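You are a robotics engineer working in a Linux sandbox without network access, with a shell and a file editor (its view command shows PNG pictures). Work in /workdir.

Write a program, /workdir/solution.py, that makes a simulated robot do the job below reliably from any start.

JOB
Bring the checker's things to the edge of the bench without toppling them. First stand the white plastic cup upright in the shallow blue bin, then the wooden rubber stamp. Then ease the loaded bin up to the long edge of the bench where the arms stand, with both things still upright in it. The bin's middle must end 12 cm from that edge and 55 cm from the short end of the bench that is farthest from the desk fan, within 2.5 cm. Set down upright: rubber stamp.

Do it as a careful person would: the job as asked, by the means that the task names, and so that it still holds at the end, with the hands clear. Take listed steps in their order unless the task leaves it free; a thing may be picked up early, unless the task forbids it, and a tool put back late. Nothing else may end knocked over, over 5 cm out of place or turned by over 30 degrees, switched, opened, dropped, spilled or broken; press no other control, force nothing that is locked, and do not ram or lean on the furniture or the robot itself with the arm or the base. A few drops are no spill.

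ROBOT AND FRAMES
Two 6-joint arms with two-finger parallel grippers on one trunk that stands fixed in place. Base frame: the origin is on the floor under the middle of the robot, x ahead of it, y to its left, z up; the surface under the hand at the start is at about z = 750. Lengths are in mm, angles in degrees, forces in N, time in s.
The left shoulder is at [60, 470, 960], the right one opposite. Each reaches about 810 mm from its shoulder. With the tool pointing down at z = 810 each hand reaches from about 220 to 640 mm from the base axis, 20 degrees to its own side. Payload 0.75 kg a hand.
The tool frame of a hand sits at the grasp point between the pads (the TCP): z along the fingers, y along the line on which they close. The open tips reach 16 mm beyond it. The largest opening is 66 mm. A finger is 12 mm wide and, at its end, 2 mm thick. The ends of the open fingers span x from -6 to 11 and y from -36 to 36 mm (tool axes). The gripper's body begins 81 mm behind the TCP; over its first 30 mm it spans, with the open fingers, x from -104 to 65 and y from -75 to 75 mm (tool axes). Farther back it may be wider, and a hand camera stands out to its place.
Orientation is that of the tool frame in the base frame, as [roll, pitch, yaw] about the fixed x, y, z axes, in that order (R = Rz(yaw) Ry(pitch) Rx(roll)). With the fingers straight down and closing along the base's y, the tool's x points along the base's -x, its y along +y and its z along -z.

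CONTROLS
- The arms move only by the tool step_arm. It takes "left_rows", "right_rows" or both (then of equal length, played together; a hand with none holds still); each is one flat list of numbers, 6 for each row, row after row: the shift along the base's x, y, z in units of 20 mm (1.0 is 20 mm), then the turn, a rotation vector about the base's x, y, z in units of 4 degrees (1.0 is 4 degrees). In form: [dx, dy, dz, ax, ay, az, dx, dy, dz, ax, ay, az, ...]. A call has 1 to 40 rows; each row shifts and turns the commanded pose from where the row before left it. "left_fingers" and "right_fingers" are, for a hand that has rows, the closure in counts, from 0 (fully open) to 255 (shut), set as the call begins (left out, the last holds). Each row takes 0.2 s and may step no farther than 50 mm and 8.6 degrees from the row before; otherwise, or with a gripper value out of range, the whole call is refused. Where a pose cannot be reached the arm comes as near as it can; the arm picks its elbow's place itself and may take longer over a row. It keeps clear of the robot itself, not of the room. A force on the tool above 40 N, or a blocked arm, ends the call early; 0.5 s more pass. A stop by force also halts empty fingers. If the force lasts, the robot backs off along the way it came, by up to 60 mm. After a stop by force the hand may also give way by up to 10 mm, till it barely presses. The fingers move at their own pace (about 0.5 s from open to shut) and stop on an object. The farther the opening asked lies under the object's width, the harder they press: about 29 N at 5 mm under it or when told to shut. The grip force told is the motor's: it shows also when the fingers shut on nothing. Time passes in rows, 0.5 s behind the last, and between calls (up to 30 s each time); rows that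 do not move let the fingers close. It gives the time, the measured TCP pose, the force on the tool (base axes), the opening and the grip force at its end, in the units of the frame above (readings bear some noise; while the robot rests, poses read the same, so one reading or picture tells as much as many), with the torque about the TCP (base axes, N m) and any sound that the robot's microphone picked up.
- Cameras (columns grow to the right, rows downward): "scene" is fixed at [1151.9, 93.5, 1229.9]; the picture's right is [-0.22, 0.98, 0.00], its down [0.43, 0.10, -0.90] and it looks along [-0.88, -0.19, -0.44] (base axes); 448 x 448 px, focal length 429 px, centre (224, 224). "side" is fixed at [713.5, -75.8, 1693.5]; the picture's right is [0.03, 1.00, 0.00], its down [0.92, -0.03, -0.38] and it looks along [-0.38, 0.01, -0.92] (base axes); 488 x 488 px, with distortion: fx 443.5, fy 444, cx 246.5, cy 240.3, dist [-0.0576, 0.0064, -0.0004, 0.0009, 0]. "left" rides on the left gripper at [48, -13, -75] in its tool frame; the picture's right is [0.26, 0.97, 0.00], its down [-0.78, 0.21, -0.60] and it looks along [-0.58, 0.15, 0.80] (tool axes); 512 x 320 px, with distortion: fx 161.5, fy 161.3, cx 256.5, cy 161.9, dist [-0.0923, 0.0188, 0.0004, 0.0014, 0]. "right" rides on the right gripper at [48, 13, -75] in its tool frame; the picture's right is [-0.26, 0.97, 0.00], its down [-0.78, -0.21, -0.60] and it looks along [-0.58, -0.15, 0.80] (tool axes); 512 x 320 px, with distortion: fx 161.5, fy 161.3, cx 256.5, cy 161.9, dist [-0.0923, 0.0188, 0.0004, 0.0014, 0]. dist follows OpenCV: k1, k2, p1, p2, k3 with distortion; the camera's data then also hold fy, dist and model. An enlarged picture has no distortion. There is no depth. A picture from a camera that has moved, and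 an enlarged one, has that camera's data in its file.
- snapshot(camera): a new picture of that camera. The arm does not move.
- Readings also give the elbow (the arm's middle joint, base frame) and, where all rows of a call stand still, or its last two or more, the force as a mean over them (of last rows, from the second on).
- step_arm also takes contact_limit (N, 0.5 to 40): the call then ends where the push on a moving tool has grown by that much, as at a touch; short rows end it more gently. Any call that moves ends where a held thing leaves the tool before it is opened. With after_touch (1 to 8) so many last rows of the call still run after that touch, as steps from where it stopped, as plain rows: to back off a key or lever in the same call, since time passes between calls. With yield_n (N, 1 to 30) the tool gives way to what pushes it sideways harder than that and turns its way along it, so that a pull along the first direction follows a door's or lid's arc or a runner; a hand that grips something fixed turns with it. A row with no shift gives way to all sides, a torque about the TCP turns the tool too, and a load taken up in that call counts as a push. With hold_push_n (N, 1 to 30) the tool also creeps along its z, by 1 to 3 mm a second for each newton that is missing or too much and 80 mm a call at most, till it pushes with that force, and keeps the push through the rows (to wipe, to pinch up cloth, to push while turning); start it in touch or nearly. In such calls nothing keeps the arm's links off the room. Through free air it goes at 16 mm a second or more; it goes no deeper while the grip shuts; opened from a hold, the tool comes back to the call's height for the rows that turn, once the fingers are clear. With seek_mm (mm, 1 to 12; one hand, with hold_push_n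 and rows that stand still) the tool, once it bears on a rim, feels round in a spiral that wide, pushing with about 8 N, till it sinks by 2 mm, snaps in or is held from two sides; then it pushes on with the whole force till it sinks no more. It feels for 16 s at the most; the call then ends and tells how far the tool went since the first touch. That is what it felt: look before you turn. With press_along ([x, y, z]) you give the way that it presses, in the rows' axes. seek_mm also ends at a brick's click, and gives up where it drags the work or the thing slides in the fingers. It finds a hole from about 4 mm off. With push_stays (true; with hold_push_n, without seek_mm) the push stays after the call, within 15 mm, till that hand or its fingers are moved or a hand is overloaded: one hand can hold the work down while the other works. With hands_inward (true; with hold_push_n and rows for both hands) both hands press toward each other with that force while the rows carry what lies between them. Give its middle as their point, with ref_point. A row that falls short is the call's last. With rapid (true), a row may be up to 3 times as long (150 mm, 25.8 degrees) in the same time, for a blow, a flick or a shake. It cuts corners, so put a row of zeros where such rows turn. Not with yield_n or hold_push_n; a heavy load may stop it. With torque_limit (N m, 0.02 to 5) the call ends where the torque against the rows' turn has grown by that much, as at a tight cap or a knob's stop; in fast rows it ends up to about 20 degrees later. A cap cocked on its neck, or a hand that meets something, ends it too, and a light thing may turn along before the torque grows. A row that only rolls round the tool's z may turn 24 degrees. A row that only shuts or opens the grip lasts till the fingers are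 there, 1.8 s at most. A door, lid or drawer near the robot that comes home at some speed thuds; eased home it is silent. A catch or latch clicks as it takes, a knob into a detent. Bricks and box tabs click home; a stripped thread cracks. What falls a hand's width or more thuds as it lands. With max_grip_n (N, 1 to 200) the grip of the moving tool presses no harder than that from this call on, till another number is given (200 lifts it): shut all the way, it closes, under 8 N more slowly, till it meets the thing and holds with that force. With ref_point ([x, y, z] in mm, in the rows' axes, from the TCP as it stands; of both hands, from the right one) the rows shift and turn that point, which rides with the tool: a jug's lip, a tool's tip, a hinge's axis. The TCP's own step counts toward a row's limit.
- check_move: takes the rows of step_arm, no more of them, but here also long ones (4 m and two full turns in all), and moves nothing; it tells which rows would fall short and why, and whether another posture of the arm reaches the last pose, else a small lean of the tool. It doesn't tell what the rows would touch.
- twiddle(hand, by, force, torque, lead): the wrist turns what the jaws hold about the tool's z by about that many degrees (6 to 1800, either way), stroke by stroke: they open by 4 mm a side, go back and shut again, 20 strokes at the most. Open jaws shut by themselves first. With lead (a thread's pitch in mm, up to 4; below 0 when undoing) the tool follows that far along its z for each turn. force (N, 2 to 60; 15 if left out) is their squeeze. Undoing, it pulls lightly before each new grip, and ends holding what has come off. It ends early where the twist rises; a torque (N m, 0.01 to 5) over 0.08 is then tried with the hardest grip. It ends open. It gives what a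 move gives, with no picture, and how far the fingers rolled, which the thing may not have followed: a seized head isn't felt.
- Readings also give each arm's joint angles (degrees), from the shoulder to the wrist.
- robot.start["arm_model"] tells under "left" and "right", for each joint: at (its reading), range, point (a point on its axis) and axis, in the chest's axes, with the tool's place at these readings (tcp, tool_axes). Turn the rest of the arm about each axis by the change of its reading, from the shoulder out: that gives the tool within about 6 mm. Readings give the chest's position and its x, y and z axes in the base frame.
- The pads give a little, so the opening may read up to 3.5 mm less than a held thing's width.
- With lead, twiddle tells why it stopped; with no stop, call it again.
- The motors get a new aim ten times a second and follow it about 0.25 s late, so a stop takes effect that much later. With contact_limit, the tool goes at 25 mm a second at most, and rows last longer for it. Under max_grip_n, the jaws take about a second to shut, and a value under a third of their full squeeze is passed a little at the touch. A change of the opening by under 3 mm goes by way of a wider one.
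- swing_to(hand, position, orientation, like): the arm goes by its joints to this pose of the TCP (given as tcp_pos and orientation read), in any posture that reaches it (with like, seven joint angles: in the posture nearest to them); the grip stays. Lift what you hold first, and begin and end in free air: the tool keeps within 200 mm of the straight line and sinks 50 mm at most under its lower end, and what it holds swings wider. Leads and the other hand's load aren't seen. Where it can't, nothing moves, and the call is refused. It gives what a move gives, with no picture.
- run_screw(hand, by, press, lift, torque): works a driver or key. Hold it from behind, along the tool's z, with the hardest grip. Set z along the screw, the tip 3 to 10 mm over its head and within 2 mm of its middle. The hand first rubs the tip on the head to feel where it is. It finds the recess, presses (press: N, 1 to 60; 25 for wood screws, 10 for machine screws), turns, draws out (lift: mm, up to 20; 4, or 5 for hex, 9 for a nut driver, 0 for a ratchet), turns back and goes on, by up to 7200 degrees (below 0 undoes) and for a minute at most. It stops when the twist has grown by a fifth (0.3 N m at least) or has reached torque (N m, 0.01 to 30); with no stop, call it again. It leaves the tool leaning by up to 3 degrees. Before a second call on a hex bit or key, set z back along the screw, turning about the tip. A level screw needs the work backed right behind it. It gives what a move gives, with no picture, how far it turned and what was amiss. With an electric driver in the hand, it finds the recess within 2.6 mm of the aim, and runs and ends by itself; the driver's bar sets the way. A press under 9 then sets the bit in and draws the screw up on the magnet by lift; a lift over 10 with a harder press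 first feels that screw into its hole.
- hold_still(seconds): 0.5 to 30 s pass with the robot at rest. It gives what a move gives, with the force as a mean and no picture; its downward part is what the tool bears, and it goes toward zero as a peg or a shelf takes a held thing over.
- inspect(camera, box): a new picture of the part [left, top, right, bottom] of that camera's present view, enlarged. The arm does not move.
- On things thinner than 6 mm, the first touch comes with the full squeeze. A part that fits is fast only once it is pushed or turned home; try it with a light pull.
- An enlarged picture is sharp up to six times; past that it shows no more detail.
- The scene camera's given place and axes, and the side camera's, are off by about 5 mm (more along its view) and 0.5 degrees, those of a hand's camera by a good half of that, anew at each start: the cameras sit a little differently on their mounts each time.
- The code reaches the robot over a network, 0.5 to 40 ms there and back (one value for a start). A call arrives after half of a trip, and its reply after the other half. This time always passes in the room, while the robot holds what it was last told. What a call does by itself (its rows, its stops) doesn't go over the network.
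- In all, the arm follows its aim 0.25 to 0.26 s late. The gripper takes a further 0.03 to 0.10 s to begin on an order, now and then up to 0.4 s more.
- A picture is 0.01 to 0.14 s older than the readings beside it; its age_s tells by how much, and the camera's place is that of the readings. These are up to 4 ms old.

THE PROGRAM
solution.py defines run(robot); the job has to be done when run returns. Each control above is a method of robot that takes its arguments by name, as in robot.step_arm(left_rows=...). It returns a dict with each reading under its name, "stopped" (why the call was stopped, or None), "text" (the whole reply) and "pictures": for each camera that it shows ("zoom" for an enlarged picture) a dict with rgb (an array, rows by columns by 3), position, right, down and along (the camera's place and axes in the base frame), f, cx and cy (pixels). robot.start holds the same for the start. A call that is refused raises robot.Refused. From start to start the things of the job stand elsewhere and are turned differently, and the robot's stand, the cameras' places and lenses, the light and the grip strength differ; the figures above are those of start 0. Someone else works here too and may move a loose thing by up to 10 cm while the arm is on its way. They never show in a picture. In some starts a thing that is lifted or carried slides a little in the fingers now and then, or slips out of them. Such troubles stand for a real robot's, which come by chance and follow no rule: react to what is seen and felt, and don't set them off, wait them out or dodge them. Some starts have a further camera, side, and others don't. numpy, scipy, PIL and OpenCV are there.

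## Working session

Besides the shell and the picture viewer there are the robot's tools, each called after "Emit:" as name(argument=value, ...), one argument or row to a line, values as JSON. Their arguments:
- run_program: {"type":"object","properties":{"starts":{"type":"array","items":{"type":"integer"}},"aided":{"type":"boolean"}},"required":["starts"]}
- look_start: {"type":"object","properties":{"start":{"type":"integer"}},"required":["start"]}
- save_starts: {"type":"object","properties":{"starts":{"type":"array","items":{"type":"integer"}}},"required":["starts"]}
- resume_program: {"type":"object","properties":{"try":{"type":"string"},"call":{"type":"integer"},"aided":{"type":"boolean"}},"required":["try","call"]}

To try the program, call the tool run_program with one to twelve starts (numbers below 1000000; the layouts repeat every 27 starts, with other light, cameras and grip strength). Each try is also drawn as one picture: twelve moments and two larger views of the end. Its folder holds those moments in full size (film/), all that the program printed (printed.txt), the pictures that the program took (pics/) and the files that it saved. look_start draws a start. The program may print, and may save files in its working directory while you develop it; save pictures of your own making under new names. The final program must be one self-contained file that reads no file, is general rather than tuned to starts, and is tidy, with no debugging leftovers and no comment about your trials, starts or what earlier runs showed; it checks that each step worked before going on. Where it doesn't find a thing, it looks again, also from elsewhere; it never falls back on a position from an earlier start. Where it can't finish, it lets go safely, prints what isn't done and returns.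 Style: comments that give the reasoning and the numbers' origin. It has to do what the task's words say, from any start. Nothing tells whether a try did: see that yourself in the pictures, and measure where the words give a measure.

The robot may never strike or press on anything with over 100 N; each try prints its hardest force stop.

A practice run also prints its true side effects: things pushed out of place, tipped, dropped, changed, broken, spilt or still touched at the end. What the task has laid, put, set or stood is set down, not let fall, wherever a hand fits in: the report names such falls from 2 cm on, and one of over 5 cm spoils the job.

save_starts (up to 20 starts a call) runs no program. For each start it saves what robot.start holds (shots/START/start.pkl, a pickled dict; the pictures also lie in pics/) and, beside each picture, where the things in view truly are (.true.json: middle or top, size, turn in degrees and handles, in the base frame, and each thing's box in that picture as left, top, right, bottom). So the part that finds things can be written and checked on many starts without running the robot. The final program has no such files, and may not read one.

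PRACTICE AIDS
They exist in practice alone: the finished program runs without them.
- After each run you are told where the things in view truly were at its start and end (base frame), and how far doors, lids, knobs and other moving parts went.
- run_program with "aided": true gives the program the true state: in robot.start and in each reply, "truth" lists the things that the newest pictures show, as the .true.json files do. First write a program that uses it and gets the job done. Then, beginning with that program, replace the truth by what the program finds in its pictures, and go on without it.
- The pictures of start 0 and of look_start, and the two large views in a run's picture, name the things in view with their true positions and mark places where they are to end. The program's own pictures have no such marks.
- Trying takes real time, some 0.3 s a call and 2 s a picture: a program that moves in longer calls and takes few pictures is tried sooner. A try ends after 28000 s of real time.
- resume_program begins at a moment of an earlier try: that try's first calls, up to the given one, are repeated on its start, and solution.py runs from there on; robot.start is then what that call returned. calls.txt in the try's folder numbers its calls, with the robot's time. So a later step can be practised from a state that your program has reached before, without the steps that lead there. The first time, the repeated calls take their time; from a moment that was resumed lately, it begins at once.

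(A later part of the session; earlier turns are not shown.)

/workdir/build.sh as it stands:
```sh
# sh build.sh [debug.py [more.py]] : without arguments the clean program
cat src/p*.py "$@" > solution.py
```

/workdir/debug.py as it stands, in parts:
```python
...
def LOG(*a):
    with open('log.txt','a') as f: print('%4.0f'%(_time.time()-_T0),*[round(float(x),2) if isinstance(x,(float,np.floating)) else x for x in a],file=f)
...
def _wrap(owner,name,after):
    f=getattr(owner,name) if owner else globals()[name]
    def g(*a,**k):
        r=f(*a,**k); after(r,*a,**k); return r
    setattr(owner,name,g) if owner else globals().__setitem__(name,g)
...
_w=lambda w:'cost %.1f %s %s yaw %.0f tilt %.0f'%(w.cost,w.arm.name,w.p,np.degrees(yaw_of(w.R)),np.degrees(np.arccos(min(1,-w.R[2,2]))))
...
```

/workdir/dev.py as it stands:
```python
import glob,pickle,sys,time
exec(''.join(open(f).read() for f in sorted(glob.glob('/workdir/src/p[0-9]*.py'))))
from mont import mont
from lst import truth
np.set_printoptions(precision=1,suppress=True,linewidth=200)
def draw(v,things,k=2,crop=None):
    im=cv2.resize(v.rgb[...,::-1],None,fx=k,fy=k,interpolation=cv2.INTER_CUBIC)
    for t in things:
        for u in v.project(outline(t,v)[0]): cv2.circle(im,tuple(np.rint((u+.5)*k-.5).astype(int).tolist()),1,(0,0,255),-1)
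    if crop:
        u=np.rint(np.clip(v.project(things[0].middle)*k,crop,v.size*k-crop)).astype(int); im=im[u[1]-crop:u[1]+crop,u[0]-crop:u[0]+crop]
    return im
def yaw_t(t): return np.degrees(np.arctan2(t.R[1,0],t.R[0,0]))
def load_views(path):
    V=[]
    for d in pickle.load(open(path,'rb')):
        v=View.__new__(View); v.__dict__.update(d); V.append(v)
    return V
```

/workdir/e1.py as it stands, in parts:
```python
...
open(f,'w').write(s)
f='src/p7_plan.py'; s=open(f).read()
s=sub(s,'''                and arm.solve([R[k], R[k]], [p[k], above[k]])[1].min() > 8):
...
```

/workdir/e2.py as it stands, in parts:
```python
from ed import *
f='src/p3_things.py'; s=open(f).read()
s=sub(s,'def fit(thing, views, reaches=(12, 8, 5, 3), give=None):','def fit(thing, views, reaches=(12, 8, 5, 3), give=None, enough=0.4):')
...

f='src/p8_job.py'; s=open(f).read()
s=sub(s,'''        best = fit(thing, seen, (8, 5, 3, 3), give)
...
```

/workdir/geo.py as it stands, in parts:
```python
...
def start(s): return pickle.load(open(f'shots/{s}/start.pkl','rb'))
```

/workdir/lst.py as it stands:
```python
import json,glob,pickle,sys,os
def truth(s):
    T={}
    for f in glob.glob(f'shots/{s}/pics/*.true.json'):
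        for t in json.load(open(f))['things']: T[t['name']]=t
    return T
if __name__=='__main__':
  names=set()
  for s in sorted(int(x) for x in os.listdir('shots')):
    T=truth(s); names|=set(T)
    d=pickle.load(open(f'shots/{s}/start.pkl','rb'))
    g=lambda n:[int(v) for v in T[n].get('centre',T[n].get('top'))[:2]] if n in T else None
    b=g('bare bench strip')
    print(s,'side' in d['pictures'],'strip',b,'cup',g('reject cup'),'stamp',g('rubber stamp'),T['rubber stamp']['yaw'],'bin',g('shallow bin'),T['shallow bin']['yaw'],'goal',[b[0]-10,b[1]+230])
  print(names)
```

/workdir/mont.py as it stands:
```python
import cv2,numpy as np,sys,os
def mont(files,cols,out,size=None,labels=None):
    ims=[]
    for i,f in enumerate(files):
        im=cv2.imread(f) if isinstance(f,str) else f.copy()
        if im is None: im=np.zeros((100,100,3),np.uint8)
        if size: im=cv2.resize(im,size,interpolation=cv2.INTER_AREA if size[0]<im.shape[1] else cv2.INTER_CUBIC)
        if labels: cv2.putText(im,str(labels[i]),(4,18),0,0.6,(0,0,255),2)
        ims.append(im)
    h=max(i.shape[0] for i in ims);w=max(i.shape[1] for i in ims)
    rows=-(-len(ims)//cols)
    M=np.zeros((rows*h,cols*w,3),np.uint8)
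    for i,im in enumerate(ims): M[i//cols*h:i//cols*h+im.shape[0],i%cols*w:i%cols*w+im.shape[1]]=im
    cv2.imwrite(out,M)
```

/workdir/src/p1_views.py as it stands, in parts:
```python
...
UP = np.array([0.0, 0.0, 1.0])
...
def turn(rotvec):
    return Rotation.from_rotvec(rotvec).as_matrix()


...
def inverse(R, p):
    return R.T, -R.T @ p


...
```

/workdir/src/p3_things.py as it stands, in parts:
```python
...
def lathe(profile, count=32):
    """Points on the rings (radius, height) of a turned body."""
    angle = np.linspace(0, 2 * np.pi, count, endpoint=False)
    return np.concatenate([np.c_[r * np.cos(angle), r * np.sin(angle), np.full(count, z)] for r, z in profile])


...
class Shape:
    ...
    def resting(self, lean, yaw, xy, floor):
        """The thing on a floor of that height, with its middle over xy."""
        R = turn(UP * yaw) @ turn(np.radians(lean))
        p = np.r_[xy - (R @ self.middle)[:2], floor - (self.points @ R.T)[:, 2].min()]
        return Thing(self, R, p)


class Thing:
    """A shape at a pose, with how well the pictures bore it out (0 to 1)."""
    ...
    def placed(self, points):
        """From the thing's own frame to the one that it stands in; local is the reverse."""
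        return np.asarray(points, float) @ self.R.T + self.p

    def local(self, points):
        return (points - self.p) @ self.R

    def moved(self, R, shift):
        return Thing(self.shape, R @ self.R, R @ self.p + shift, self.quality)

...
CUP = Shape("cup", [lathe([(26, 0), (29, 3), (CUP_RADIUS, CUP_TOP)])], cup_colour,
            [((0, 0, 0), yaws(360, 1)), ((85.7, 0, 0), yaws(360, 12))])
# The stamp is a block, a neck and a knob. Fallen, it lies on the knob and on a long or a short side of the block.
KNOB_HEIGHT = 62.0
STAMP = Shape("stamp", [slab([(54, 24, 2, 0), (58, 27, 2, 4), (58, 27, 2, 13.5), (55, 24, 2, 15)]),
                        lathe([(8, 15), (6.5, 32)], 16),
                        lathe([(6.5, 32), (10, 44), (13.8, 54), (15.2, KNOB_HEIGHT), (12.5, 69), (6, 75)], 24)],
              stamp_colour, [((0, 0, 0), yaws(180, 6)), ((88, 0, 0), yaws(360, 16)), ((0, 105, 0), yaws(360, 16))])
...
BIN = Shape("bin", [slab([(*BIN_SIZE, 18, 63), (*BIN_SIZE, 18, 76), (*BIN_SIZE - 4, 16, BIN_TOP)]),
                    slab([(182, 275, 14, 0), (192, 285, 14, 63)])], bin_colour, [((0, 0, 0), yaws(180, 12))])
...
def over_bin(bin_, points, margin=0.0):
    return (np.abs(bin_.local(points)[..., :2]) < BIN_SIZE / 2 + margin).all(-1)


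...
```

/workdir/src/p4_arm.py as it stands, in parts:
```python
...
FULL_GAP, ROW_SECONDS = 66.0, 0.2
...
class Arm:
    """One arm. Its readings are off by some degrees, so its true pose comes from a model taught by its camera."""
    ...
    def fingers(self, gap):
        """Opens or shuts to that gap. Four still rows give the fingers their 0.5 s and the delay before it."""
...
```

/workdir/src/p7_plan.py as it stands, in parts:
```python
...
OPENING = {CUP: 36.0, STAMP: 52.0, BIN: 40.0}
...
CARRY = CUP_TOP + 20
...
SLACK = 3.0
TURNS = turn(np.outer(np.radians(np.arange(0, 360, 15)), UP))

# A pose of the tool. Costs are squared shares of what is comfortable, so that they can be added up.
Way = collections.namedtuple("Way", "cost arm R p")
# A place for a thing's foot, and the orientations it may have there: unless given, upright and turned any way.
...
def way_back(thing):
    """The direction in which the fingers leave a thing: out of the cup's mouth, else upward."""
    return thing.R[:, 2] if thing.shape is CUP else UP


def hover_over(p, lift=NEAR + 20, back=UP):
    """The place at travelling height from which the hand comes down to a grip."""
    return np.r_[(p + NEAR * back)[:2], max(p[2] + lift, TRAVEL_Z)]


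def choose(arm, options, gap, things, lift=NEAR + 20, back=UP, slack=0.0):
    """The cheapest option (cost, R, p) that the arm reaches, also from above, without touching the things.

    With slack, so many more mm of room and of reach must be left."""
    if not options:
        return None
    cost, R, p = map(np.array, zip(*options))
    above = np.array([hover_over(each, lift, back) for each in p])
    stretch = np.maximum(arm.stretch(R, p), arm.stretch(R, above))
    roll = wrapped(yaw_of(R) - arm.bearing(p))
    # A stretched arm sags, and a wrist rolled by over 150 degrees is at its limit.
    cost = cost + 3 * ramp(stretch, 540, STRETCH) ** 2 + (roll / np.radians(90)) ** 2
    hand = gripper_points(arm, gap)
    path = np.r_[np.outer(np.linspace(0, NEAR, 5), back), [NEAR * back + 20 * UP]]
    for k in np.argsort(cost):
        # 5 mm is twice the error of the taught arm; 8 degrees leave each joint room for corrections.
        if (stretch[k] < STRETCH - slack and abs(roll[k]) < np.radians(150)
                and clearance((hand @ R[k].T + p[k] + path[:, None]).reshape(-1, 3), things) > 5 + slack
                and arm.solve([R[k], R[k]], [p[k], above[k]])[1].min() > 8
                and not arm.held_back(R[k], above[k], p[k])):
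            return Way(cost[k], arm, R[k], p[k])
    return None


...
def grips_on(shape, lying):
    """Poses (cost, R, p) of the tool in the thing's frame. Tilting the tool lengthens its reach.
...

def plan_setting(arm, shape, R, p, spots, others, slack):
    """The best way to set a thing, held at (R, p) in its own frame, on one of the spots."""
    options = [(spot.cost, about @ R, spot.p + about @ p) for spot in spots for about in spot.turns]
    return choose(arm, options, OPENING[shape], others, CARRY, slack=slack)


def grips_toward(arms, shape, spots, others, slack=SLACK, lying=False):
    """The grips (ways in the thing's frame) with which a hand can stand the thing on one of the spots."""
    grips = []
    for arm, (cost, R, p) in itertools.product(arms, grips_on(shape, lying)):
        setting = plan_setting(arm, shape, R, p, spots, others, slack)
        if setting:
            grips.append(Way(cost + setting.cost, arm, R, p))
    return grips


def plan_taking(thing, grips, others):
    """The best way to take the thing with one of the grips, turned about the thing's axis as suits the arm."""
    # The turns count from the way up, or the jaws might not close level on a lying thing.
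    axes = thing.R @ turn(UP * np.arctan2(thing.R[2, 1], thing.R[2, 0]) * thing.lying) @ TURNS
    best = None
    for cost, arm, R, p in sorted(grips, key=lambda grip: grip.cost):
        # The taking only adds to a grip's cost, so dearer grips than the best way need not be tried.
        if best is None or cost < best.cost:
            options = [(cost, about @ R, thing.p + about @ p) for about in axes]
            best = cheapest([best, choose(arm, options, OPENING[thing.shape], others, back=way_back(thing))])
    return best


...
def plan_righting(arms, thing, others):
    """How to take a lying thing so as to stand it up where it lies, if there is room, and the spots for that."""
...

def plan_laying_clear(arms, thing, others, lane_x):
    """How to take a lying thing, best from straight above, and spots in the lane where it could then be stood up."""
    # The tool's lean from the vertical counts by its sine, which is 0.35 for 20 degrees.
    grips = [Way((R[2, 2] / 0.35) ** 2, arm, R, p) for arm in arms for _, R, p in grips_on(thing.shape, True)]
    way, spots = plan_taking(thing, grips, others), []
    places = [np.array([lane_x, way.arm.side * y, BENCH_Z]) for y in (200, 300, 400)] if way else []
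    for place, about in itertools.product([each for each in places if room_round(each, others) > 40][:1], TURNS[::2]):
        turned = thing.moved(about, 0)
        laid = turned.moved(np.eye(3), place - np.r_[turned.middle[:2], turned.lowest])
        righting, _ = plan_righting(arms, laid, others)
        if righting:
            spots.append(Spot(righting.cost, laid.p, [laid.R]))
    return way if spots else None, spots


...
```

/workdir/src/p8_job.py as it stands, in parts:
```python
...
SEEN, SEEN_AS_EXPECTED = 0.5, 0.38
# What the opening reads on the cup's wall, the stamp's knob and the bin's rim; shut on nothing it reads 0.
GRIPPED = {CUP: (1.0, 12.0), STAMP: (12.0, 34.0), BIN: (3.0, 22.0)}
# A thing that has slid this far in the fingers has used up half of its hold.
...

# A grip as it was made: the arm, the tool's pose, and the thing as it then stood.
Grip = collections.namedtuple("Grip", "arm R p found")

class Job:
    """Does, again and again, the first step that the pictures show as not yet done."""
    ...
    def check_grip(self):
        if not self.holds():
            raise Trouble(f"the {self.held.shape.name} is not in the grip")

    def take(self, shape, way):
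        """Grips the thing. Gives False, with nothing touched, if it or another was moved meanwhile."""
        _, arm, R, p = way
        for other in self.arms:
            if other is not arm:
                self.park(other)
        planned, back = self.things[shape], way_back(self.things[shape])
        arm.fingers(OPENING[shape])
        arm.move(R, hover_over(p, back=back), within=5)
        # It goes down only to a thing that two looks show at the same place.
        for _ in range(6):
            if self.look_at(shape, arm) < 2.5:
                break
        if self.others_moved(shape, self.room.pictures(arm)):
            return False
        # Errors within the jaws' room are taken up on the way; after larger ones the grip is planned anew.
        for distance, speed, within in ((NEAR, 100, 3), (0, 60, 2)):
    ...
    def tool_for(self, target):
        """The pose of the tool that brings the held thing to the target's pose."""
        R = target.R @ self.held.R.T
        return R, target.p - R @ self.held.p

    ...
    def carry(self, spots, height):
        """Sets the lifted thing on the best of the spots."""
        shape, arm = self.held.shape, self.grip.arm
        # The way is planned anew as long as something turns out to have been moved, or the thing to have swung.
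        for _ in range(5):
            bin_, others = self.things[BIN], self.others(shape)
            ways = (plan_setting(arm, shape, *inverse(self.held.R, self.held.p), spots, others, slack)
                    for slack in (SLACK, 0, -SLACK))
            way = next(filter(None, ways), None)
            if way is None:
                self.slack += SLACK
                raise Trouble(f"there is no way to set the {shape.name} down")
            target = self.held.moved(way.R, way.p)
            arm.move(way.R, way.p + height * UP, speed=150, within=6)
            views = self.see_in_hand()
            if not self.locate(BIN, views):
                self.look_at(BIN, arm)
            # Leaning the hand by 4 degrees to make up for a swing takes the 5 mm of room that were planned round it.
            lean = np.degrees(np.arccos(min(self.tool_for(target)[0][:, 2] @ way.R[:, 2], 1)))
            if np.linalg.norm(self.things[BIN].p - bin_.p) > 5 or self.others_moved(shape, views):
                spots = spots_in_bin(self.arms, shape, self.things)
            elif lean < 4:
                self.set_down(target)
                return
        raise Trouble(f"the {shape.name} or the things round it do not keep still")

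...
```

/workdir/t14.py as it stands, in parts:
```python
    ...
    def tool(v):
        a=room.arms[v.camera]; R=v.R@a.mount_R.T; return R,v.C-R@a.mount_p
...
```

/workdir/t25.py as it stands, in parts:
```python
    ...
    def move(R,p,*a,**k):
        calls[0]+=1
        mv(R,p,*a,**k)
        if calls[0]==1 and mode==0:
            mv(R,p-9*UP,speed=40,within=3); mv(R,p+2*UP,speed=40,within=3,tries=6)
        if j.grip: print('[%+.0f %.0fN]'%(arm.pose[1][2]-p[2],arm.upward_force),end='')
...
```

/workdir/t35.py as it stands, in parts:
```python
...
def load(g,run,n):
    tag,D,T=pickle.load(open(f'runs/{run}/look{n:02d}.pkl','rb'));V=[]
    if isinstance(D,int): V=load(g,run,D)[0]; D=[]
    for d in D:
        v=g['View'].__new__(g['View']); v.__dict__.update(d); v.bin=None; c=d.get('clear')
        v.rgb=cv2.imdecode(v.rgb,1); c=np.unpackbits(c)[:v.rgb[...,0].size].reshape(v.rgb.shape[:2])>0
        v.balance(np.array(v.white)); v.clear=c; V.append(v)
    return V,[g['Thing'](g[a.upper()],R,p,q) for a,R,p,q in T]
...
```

```bash
cd /workdir; ls shots | head -3; cat > rec.py <<'E'
from dev import *
import multiprocessing as mp
class Fake:
    def __init__(s,st): s.start=st
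    def check_move(s,**k): return {'text':''}
st=pickle.load(open(sorted(glob.glob('shots/*/start.pkl'))[0],'rb'))
rb=Fake(st); arms=[Arm(rb,n,dict(st)) for n in('left','right')]
def one(seed):
    rng=np.random.default_rng(seed)
    by=rng.uniform(-220,0); bin_=Thing(BIN,np.eye(3),np.array([555.,by,750]))
    cup=Thing(CUP,np.eye(3),bin_.placed([rng.choice([-20,0,20]),-88,4]))
    while True:
        lean=(88,0,0) if rng.random()<0.8 else (0,105,0)
        s=STAMP.resting(lean,rng.uniform(0,6.28),bin_.p[:2]+rng.uniform(-1,1,2)*[90,135],754)
        P=s.placed(STAMP.points); L=bin_.local(P)
        if (np.abs(L[:,:2])<[91,137]).all() and (np.hypot(*(P-cup.p)[:,:2].T)>31).all(): break
    for k in range(4):
        d=np.array([-60.*k,0,0]); B,C,S=(t.moved(np.eye(3),d) for t in(bin_,cup,s))
        if plan_righting(arms,S,[B,C])[0]: return k,'R',lean[1],bin_.local(s.middle),yaw_t(s)
        w=plan_laying_clear(arms,S,[B,C],360)[0]
        if w: return k,'L',lean[1],bin_.local(s.middle),yaw_t(s)
    return -1,'-',lean[1],bin_.local(s.middle),np.degrees(np.arctan2(s.R[1,2],s.R[0,2]))
if __name__=='__main__':
    t=time.time()
    with mp.Pool() as P: R=P.map(one,range(int(sys.argv[1])))
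    print(collections.Counter((r[0],r[1]) for r in R),time.time()-t)
    if len(sys.argv)>2:
        for r in R:
            if r[0]<0: print(r[2],r[3][:2],round(r[4]))
E
nproc; OMP_NUM_THREADS=1 python3 rec.py 80
```

```text
0
1
10
2
Counter({(-1, '-'): 43, (1, 'L'): 15, (2, 'L'): 11, (0, 'L'): 7, (3, 'L'): 4}) 156.6717231273651
```

```bash
cd /workdir; cp -r src old/src_ctx8; python3 - <<'E'
import re
p='src/p7_plan.py'; s=open(p).read()
s=s.replace('''# A pose of the tool. Costs are squared shares of what is comfortable, so that they can be added up.
Way = collections.namedtuple("Way", "cost arm R p")''','''# A pose of the tool, and the jaws' opening on the way to it.
# Costs are squared shares of what is comfortable, so that they can be added up.
Way = collections.namedtuple("Way", "cost arm R p gap")''')
s=s.replace("return Way(cost[k], arm, R[k], p[k])","return Way(cost[k], arm, R[k], p[k], gap)")
s=s.replace("grips.append(Way(cost + setting.cost, arm, R, p))","grips.append(Way(cost + setting.cost, arm, R, p, setting.gap))")
s=s.replace("for cost, arm, R, p in sorted(grips","for cost, arm, R, p, gap in sorted(grips")
s=s.replace("choose(arm, options, OPENING[thing.shape], others, back=way_back(thing))","choose(arm, options, gap, others, back=way_back(thing), slack=slack)")
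s=s.replace("def plan_taking(thing, grips, others):","def plan_taking(thing, grips, others, slack=0.0):")
s=s.replace('''    grips = [Way((R[2, 2] / 0.35) ** 2, arm, R, p) for arm in arms for _, R, p in grips_on(thing.shape, True)]
    way, spots = plan_taking(thing, grips, others), []
''','''    grips = [Way((R[2, 2] / 0.35) ** 2, arm, R, p, OPENING[thing.shape])
             for arm in arms for _, R, p in grips_on(thing.shape, True)]
    way, spots = plan_taking(thing, grips, others), []
    if way is None and thing.shape is STAMP:
        grips = [Way(0, arm, R, NECK_HEIGHT * UP - NB * R[:, 2], NG)
                 for arm in arms for R in (pointing(0, tilt) for tilt in NT)]
        way = plan_taking(thing, grips, others, NS)
''')
s=s.replace("TURNS = turn(","NECK_HEIGHT=31.\nimport os\nNB,NG,NS,NT=eval(os.environ.get('NK','10,30,-3,(-90,-75,75,90)'))\nTURNS = turn(",1)
open(p,'w').write(s)
p='src/p8_job.py'; s=open(p).read()
s=s.replace("_, arm, R, p = way","_, arm, R, p, gap = way").replace("        arm.fingers(OPENING[shape])\n        arm.move(R, hover_over(p, back=back), within=5)","        arm.fingers(gap)\n        arm.move(R, hover_over(p, back=back), within=5)")
open(p,'w').write(s)
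E
sed -i 's/        if plan_righting(arms,S,\[B,C\])\[0\]: return.*/        pass/' rec.py
OMP_NUM_THREADS=1 python3 rec.py 80 v
```

```text
Counter({(1, 'L'): 27, (0, 'L'): 21, (2, 'L'): 15, (-1, '-'): 11, (3, 'L'): 6}) 239.06962299346924
105 [ 19.3 -33.3] 29
105 [-50.1 -85.1] -109
105 [-68.2 -74. ] -77
0 [ 45.6 -41. ] -38
105 [ 34.3 114. ] 21
0 [-53.9 -88.5] 92
0 [23.3 -4.4] -142
0 [ 38.8 -51.2] -49
105 [61.8 60.3] 61
0 [-49.8 -40.6] -102
0 [-32.6 -29.7] 30
```

```bash
cd /workdir; NK='11,28,0,(-90,-75,75,90)' OMP_NUM_THREADS=1 python3 rec.py 80;  NK='11,28,-3,(-90,-80,-70,70,80,90)' OMP_NUM_THREADS=1 python3 rec.py 80
```

```text
Counter({(-1, '-'): 22, (1, 'L'): 20, (2, 'L'): 16, (0, 'L'): 13, (3, 'L'): 9}) 252.1762716770172
Counter({(1, 'L'): 29, (0, 'L'): 25, (2, 'L'): 11, (-1, '-'): 8, (3, 'L'): 7}) 266.2110278606415
```

```bash
cd /workdir; python3 - <<'E'
p='src/p7_plan.py'; s=open(p).read()
s=s.replace("NECK_HEIGHT=31.\nimport os\nNB,NG,NS,NT=eval(os.environ.get('NK','10,30,-3,(-90,-75,75,90)'))\n","")
old=s[s.index("def plan_laying_clear"):s.index("    places = [np.array([lane_x, way.arm.side")]
new='''def neck_grips(arms):
    """Grips on a lying stamp's neck, for where the jaws have no room to open round its knob.

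    They open by 7 mm to either side, reach 5 mm past the neck's axis, and lean away from the block if at all."""
    for arm, lean, side in itertools.product(arms, (0, 10, 20), (1, -1)):
        R = pointing(0, side * (90 - lean))
        yield Way((lean / 20) ** 2, arm, R, NECK_HEIGHT * UP - 11 * R[:, 2], 28.0)


def plan_laying_clear(arms, thing, others, lane_x):
    """How to take a lying thing, best from straight above, and spots in the lane where it could then be stood up."""
    # The tool's lean from the vertical counts by its sine, which is 0.35 for 20 degrees.
    grips = [Way((R[2, 2] / 0.35) ** 2, arm, R, p, OPENING[thing.shape])
             for arm in arms for _, R, p in grips_on(thing.shape, True)]
    way, spots = plan_taking(thing, grips, others), []
    if way is None and thing.shape is STAMP:
        # As the last means, this grip may come so near to the bin's wall that it brushes it.
        way = plan_taking(thing, neck_grips(arms), others, -SLACK)
'''
s=s.replace(old,new)
s=s.replace('''def plan_setting(arm, shape, R, p, spots, others, slack):''','''def plan_setting(arm, R, p, gap, spots, others, slack):''')
s=s.replace("    return choose(arm, options, OPENING[shape], others, CARRY, slack=slack)","    return choose(arm, options, gap, others, CARRY, slack=slack)")
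s=s.replace("setting = plan_setting(arm, shape, R, p, spots, others, slack)","setting = plan_setting(arm, R, p, OPENING[shape], spots, others, slack)")
open(p,'w').write(s)
p='src/p3_things.py'; s=open(p).read()
s=s.replace("KNOB_HEIGHT = 62.0","NECK_HEIGHT, KNOB_HEIGHT = 32.0, 62.0").replace("lathe([(8, 15), (6.5, 32)], 16)","lathe([(8, 15), (6.5, NECK_HEIGHT)], 16)")
s=s.replace("""                        lathe([(6.5, 32), (10, 44), (13.8, 54), (15.2, KNOB_HEIGHT), (12.5, 69), (6, 75)], 24)],""","""                        lathe([(6.5, NECK_HEIGHT), (10, 44), (13.8, 54), (15.2, KNOB_HEIGHT), (12.5, 69), (6, 75)])],""")
open(p,'w').write(s)
E
grep -n "lathe(\[(6.5" src/p3_things.py; grep -n "grip\b.*= \|= self.grip\|Grip(" src/p8_job.py
```

```text
112:                        lathe([(6.5, NECK_HEIGHT), (10, 44), (13.8, 54), (15.2, KNOB_HEIGHT), (12.5, 69), (6, 75)])],
40:        self.grip = self.held = None
130:        R, p = self.grip.arm.pose
207:        self.grip = Grip(arm, *arm.pose, self.things[shape])
222:        self.grip = self.held = None
232:        arm, R, p, found = self.grip
302:        arm, found = self.grip.arm, self.grip.found
371:        arm, R, p, _ = self.grip
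```

```bash
cd /workdir; python3 - <<'E'
p='src/p3_things.py'; s=open(p).read()
s=s.replace("""                        lathe([(6.5, NECK_HEIGHT), (10, 44), (13.8, 54), (15.2, KNOB_HEIGHT), (12.5, 69), (6, 75)])],""","""                        lathe([(6.5, 32), (10, 44), (13.8, 54), (15.2, KNOB_HEIGHT), (12.5, 69), (6, 75)], 24)],""").replace("lathe([(8, 15), (6.5, NECK_HEIGHT)], 16)","lathe([(8, 15), (6.5, 32)], 16)")
open(p,'w').write(s)
p='src/p8_job.py'; s=open(p).read()
s=s.replace('''# A grip as it was made: the arm, the tool's pose, and the thing as it then stood.
Grip = collections.namedtuple("Grip", "arm R p found")''','''# A grip as it was made: the arm, the tool's pose, the jaws' opening before it, and the thing as it then stood.
Grip = collections.namedtuple("Grip", "arm R p gap found")''')
s=s.replace("Grip(arm, *arm.pose, self.things[shape])","Grip(arm, *arm.pose, gap, self.things[shape])")
s=s.replace("arm, R, p, found = self.grip","arm, R, p, _, found = self.grip").replace("arm, R, p, _ = self.grip","arm, R, p = self.grip[:3]")
s=s.replace("        arm.fingers(OPENING[shape])\n        self.grip = self.held = None","        arm.fingers(self.grip.gap)\n        self.grip = self.held = None")
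s=s.replace("plan_setting(arm, shape, *inverse(self.held.R, self.held.p), spots, others, slack)","plan_setting(arm, *inverse(self.held.R, self.held.p), self.grip.gap, spots, others, slack)")
s=s.replace("# What the opening reads on the cup's wall, the stamp's knob and the bin's rim; shut on nothing it reads 0.","# What the opening reads on the cup's wall, the stamp's neck or knob and the bin's rim; shut on nothing it reads 0.")
s=s.replace("STAMP: (12.0, 34.0)","STAMP: (6.0, 34.0)")
open(p,'w').write(s)
E
diff -r old/src_ctx8 src; cat t26.py | head -60
```

```text
diff -r old/src_ctx8/p3_things.py src/p3_things.py
109c109
< KNOB_HEIGHT = 62.0
---
> NECK_HEIGHT, KNOB_HEIGHT = 32.0, 62.0
diff -r old/src_ctx8/p7_plan.py src/p7_plan.py
23,24c23,25
< # A pose of the tool. Costs are squared shares of what is comfortable, so that they can be added up.
< Way = collections.namedtuple("Way", "cost arm R p")
---
> # A pose of the tool, and the jaws' opening on the way to it.
> # Costs are squared shares of what is comfortable, so that they can be added up.
> Way = collections.namedtuple("Way", "cost arm R p gap")
107c108
<             return Way(cost[k], arm, R[k], p[k])
---
>             return Way(cost[k], arm, R[k], p[k], gap)
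139c140
< def plan_setting(arm, shape, R, p, spots, others, slack):
---
> def plan_setting(arm, R, p, gap, spots, others, slack):
142c143
<     return choose(arm, options, OPENING[shape], others, CARRY, slack=slack)
---
>     return choose(arm, options, gap, others, CARRY, slack=slack)
149c150
<         setting = plan_setting(arm, shape, R, p, spots, others, slack)
---
>         setting = plan_setting(arm, R, p, OPENING[shape], spots, others, slack)
151c152
<             grips.append(Way(cost + setting.cost, arm, R, p))
---
>             grips.append(Way(cost + setting.cost, arm, R, p, setting.gap))
155c156
< def plan_taking(thing, grips, others):
---
> def plan_taking(thing, grips, others, slack=0.0):
160c161
<     for cost, arm, R, p in sorted(grips, key=lambda grip: grip.cost):
---
>     for cost, arm, R, p, gap in sorted(grips, key=lambda grip: grip.cost):
164c165
<             best = cheapest([best, choose(arm, options, OPENING[thing.shape], others, back=way_back(thing))])
---
>             best = cheapest([best, choose(arm, options, gap, others, back=way_back(thing), slack=slack)])
232a234,242
> def neck_grips(arms):
>     """Grips on a lying stamp's neck, for where the jaws have no room to open round its knob.
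> 
>     They open by 7 mm to either side, reach 5 mm past the neck's axis, and lean away from the block if at all."""
>     for arm, lean, side in itertools.product(arms, (0, 10, 20), (1, -1)):
>         R = pointing(0, side * (90 - lean))
>         yield Way((lean / 20) ** 2, arm, R, NECK_HEIGHT * UP - 11 * R[:, 2], 28.0)
> 
> 
236c246,247
<     grips = [Way((R[2, 2] / 0.35) ** 2, arm, R, p) for arm in arms for _, R, p in grips_on(thing.shape, True)]
---
>     grips = [Way((R[2, 2] / 0.35) ** 2, arm, R, p, OPENING[thing.shape])
>              for arm in arms for _, R, p in grips_on(thing.shape, True)]
237a249,251
>     if way is None and thing.shape is STAMP:
>         # As the last means, this grip may come so near to the bin's wall that it brushes it.
>         way = plan_taking(thing, neck_grips(arms), others, -SLACK)
diff -r old/src_ctx8/p8_job.py src/p8_job.py
12,13c12,13
< # What the opening reads on the cup's wall, the stamp's knob and the bin's rim; shut on nothing it reads 0.
< GRIPPED = {CUP: (1.0, 12.0), STAMP: (12.0, 34.0), BIN: (3.0, 22.0)}
---
> # What the opening reads on the cup's wall, the stamp's neck or knob and the bin's rim; shut on nothing it reads 0.
> GRIPPED = {CUP: (1.0, 12.0), STAMP: (6.0, 34.0), BIN: (3.0, 22.0)}
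23,24c23,24
< # A grip as it was made: the arm, the tool's pose, and the thing as it then stood.
< Grip = collections.namedtuple("Grip", "arm R p found")
---
> # A grip as it was made: the arm, the tool's pose, the jaws' opening before it, and the thing as it then stood.
> Grip = collections.namedtuple("Grip", "arm R p gap found")
177c177
<         _, arm, R, p = way
---
>         _, arm, R, p, gap = way
182c182
<         arm.fingers(OPENING[shape])
---
>         arm.fingers(gap)
207c207
<         self.grip = Grip(arm, *arm.pose, self.things[shape])
---
>         self.grip = Grip(arm, *arm.pose, gap, self.things[shape])
221c221
<         arm.fingers(OPENING[shape])
---
>         arm.fingers(self.grip.gap)
232c232
<         arm, R, p, found = self.grip
---
>         arm, R, p, _, found = self.grip
248c248
<             ways = (plan_setting(arm, shape, *inverse(self.held.R, self.held.p), spots, others, slack)
---
>             ways = (plan_setting(arm, *inverse(self.held.R, self.held.p), self.grip.gap, spots, others, slack)
371c371
<         arm, R, p, _ = self.grip
---
>         arm, R, p = self.grip[:3]
from show import *
import re,multiprocessing as mp
cv2.setNumThreads(1)
def one(d):
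    run=d[5:]; out=[]; arm=None; prevhand=False
    for l in open(d+'/log.txt'):
        if re.search(r'\d (way|slide) cost',l): arm='take'
        m=re.search(r'look (\d+) (ok|hand) (\w+)',l)
        if not m: continue
        n=int(m[1]); kind=None
        if m[2]=='ok' and arm=='take': kind='take '+m[3]; arm=None
        elif m[2]=='ok' and m[3]=='bin' and prevhand: kind='carry '+prevhand
        prevhand=m[2]=='hand' and m[3]
        if not kind: continue
        V,T=load_look(run,n); j=Job.__new__(Job); j.things={t.shape:t for t in T}
        for s in (CUP,STAMP):
            if kind.endswith(s.name): continue
            last=j.things[s]; t0=time.time(); ok=j.locate(s,V); new=j.things[s]
            out.append((run,n,kind,s.name,ok,round(np.linalg.norm(new.middle-last.middle),1),round(new.quality,2),int(np.linalg.norm((V[0].C-last.middle)[:2])),bool(over_bin(j.things[BIN],last.middle)),len(V),round(time.time()-t0,1)))
            j.things[s]=last
    return out
if __name__=='__main__':
    ds=[d for p in sys.argv[1:] for d in sorted(glob.glob(f'runs/{p}_*'))]
    R=sum(mp.Pool(4).map(one,ds,1),[]); pickle.dump(R,open('t26.pkl','wb'))
    import collections
    G=collections.defaultdict(list)
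    for r in R: G[r[2],r[3],r[8]].append(r)
    for k,g in sorted(G.items()):
        d=[r[5] for r in g if r[4]]
        print(k,len(g),'seen',len(d),'moved pct',np.percentile(d or [0],[50,90,100]),'s',np.mean([r[-1] for r in g]).round(1))
    for r in R:
        if r[5]>7: print(r)
```

```bash
cd /workdir; python3 - <<'E'
p='src/p8_job.py'; s=open(p).read()
s=s.replace("        arm.fingers(self.grip.gap)\n","        # The jaws open as far as was planned, and by 7 mm a side even if they have caught a thicker part.\n        arm.fingers(max(self.grip.gap, min(arm.gap + 14, FULL_GAP)))\n")
open(p,'w').write(s)
E
cat > t32.py <<'E'

# ---- test: the stamp slips out over the bin, once ----
_sd=Job.set_down; _done=[]
def _s(j,target):
    if target.shape is STAMP and over_bin(j.things[BIN],target.p) and not _done:
        _done.append(1); arm=j.grip.arm; R,p=j.tool_for(target)
        rng=np.random.default_rng(int(abs(j.room.robot.start['left_tcp_pos'][0])*10))
        a=rng.uniform(0,6.28)
        arm.move(turn(np.radians(10)*np.array([np.cos(a),np.sin(a),0]))@R,p+np.r_[rng.uniform(-8,15),rng.uniform(-10,40),rng.uniform(90,110)],80,tries=2)
        arm.fingers(52); arm.fingers(0); j.check_grip()
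    _sd(j,target)
Job.set_down=_s
_wrap(None,'plan_laying_clear',lambda r,*a:(LOG('laying way',r[0] and _w(r[0]),r[0] and r[0].gap),print('LAY',r[0] and r[0].gap,end='; ')))
E
sh build.sh debug.py t32.py
```

```text
(no output)
```

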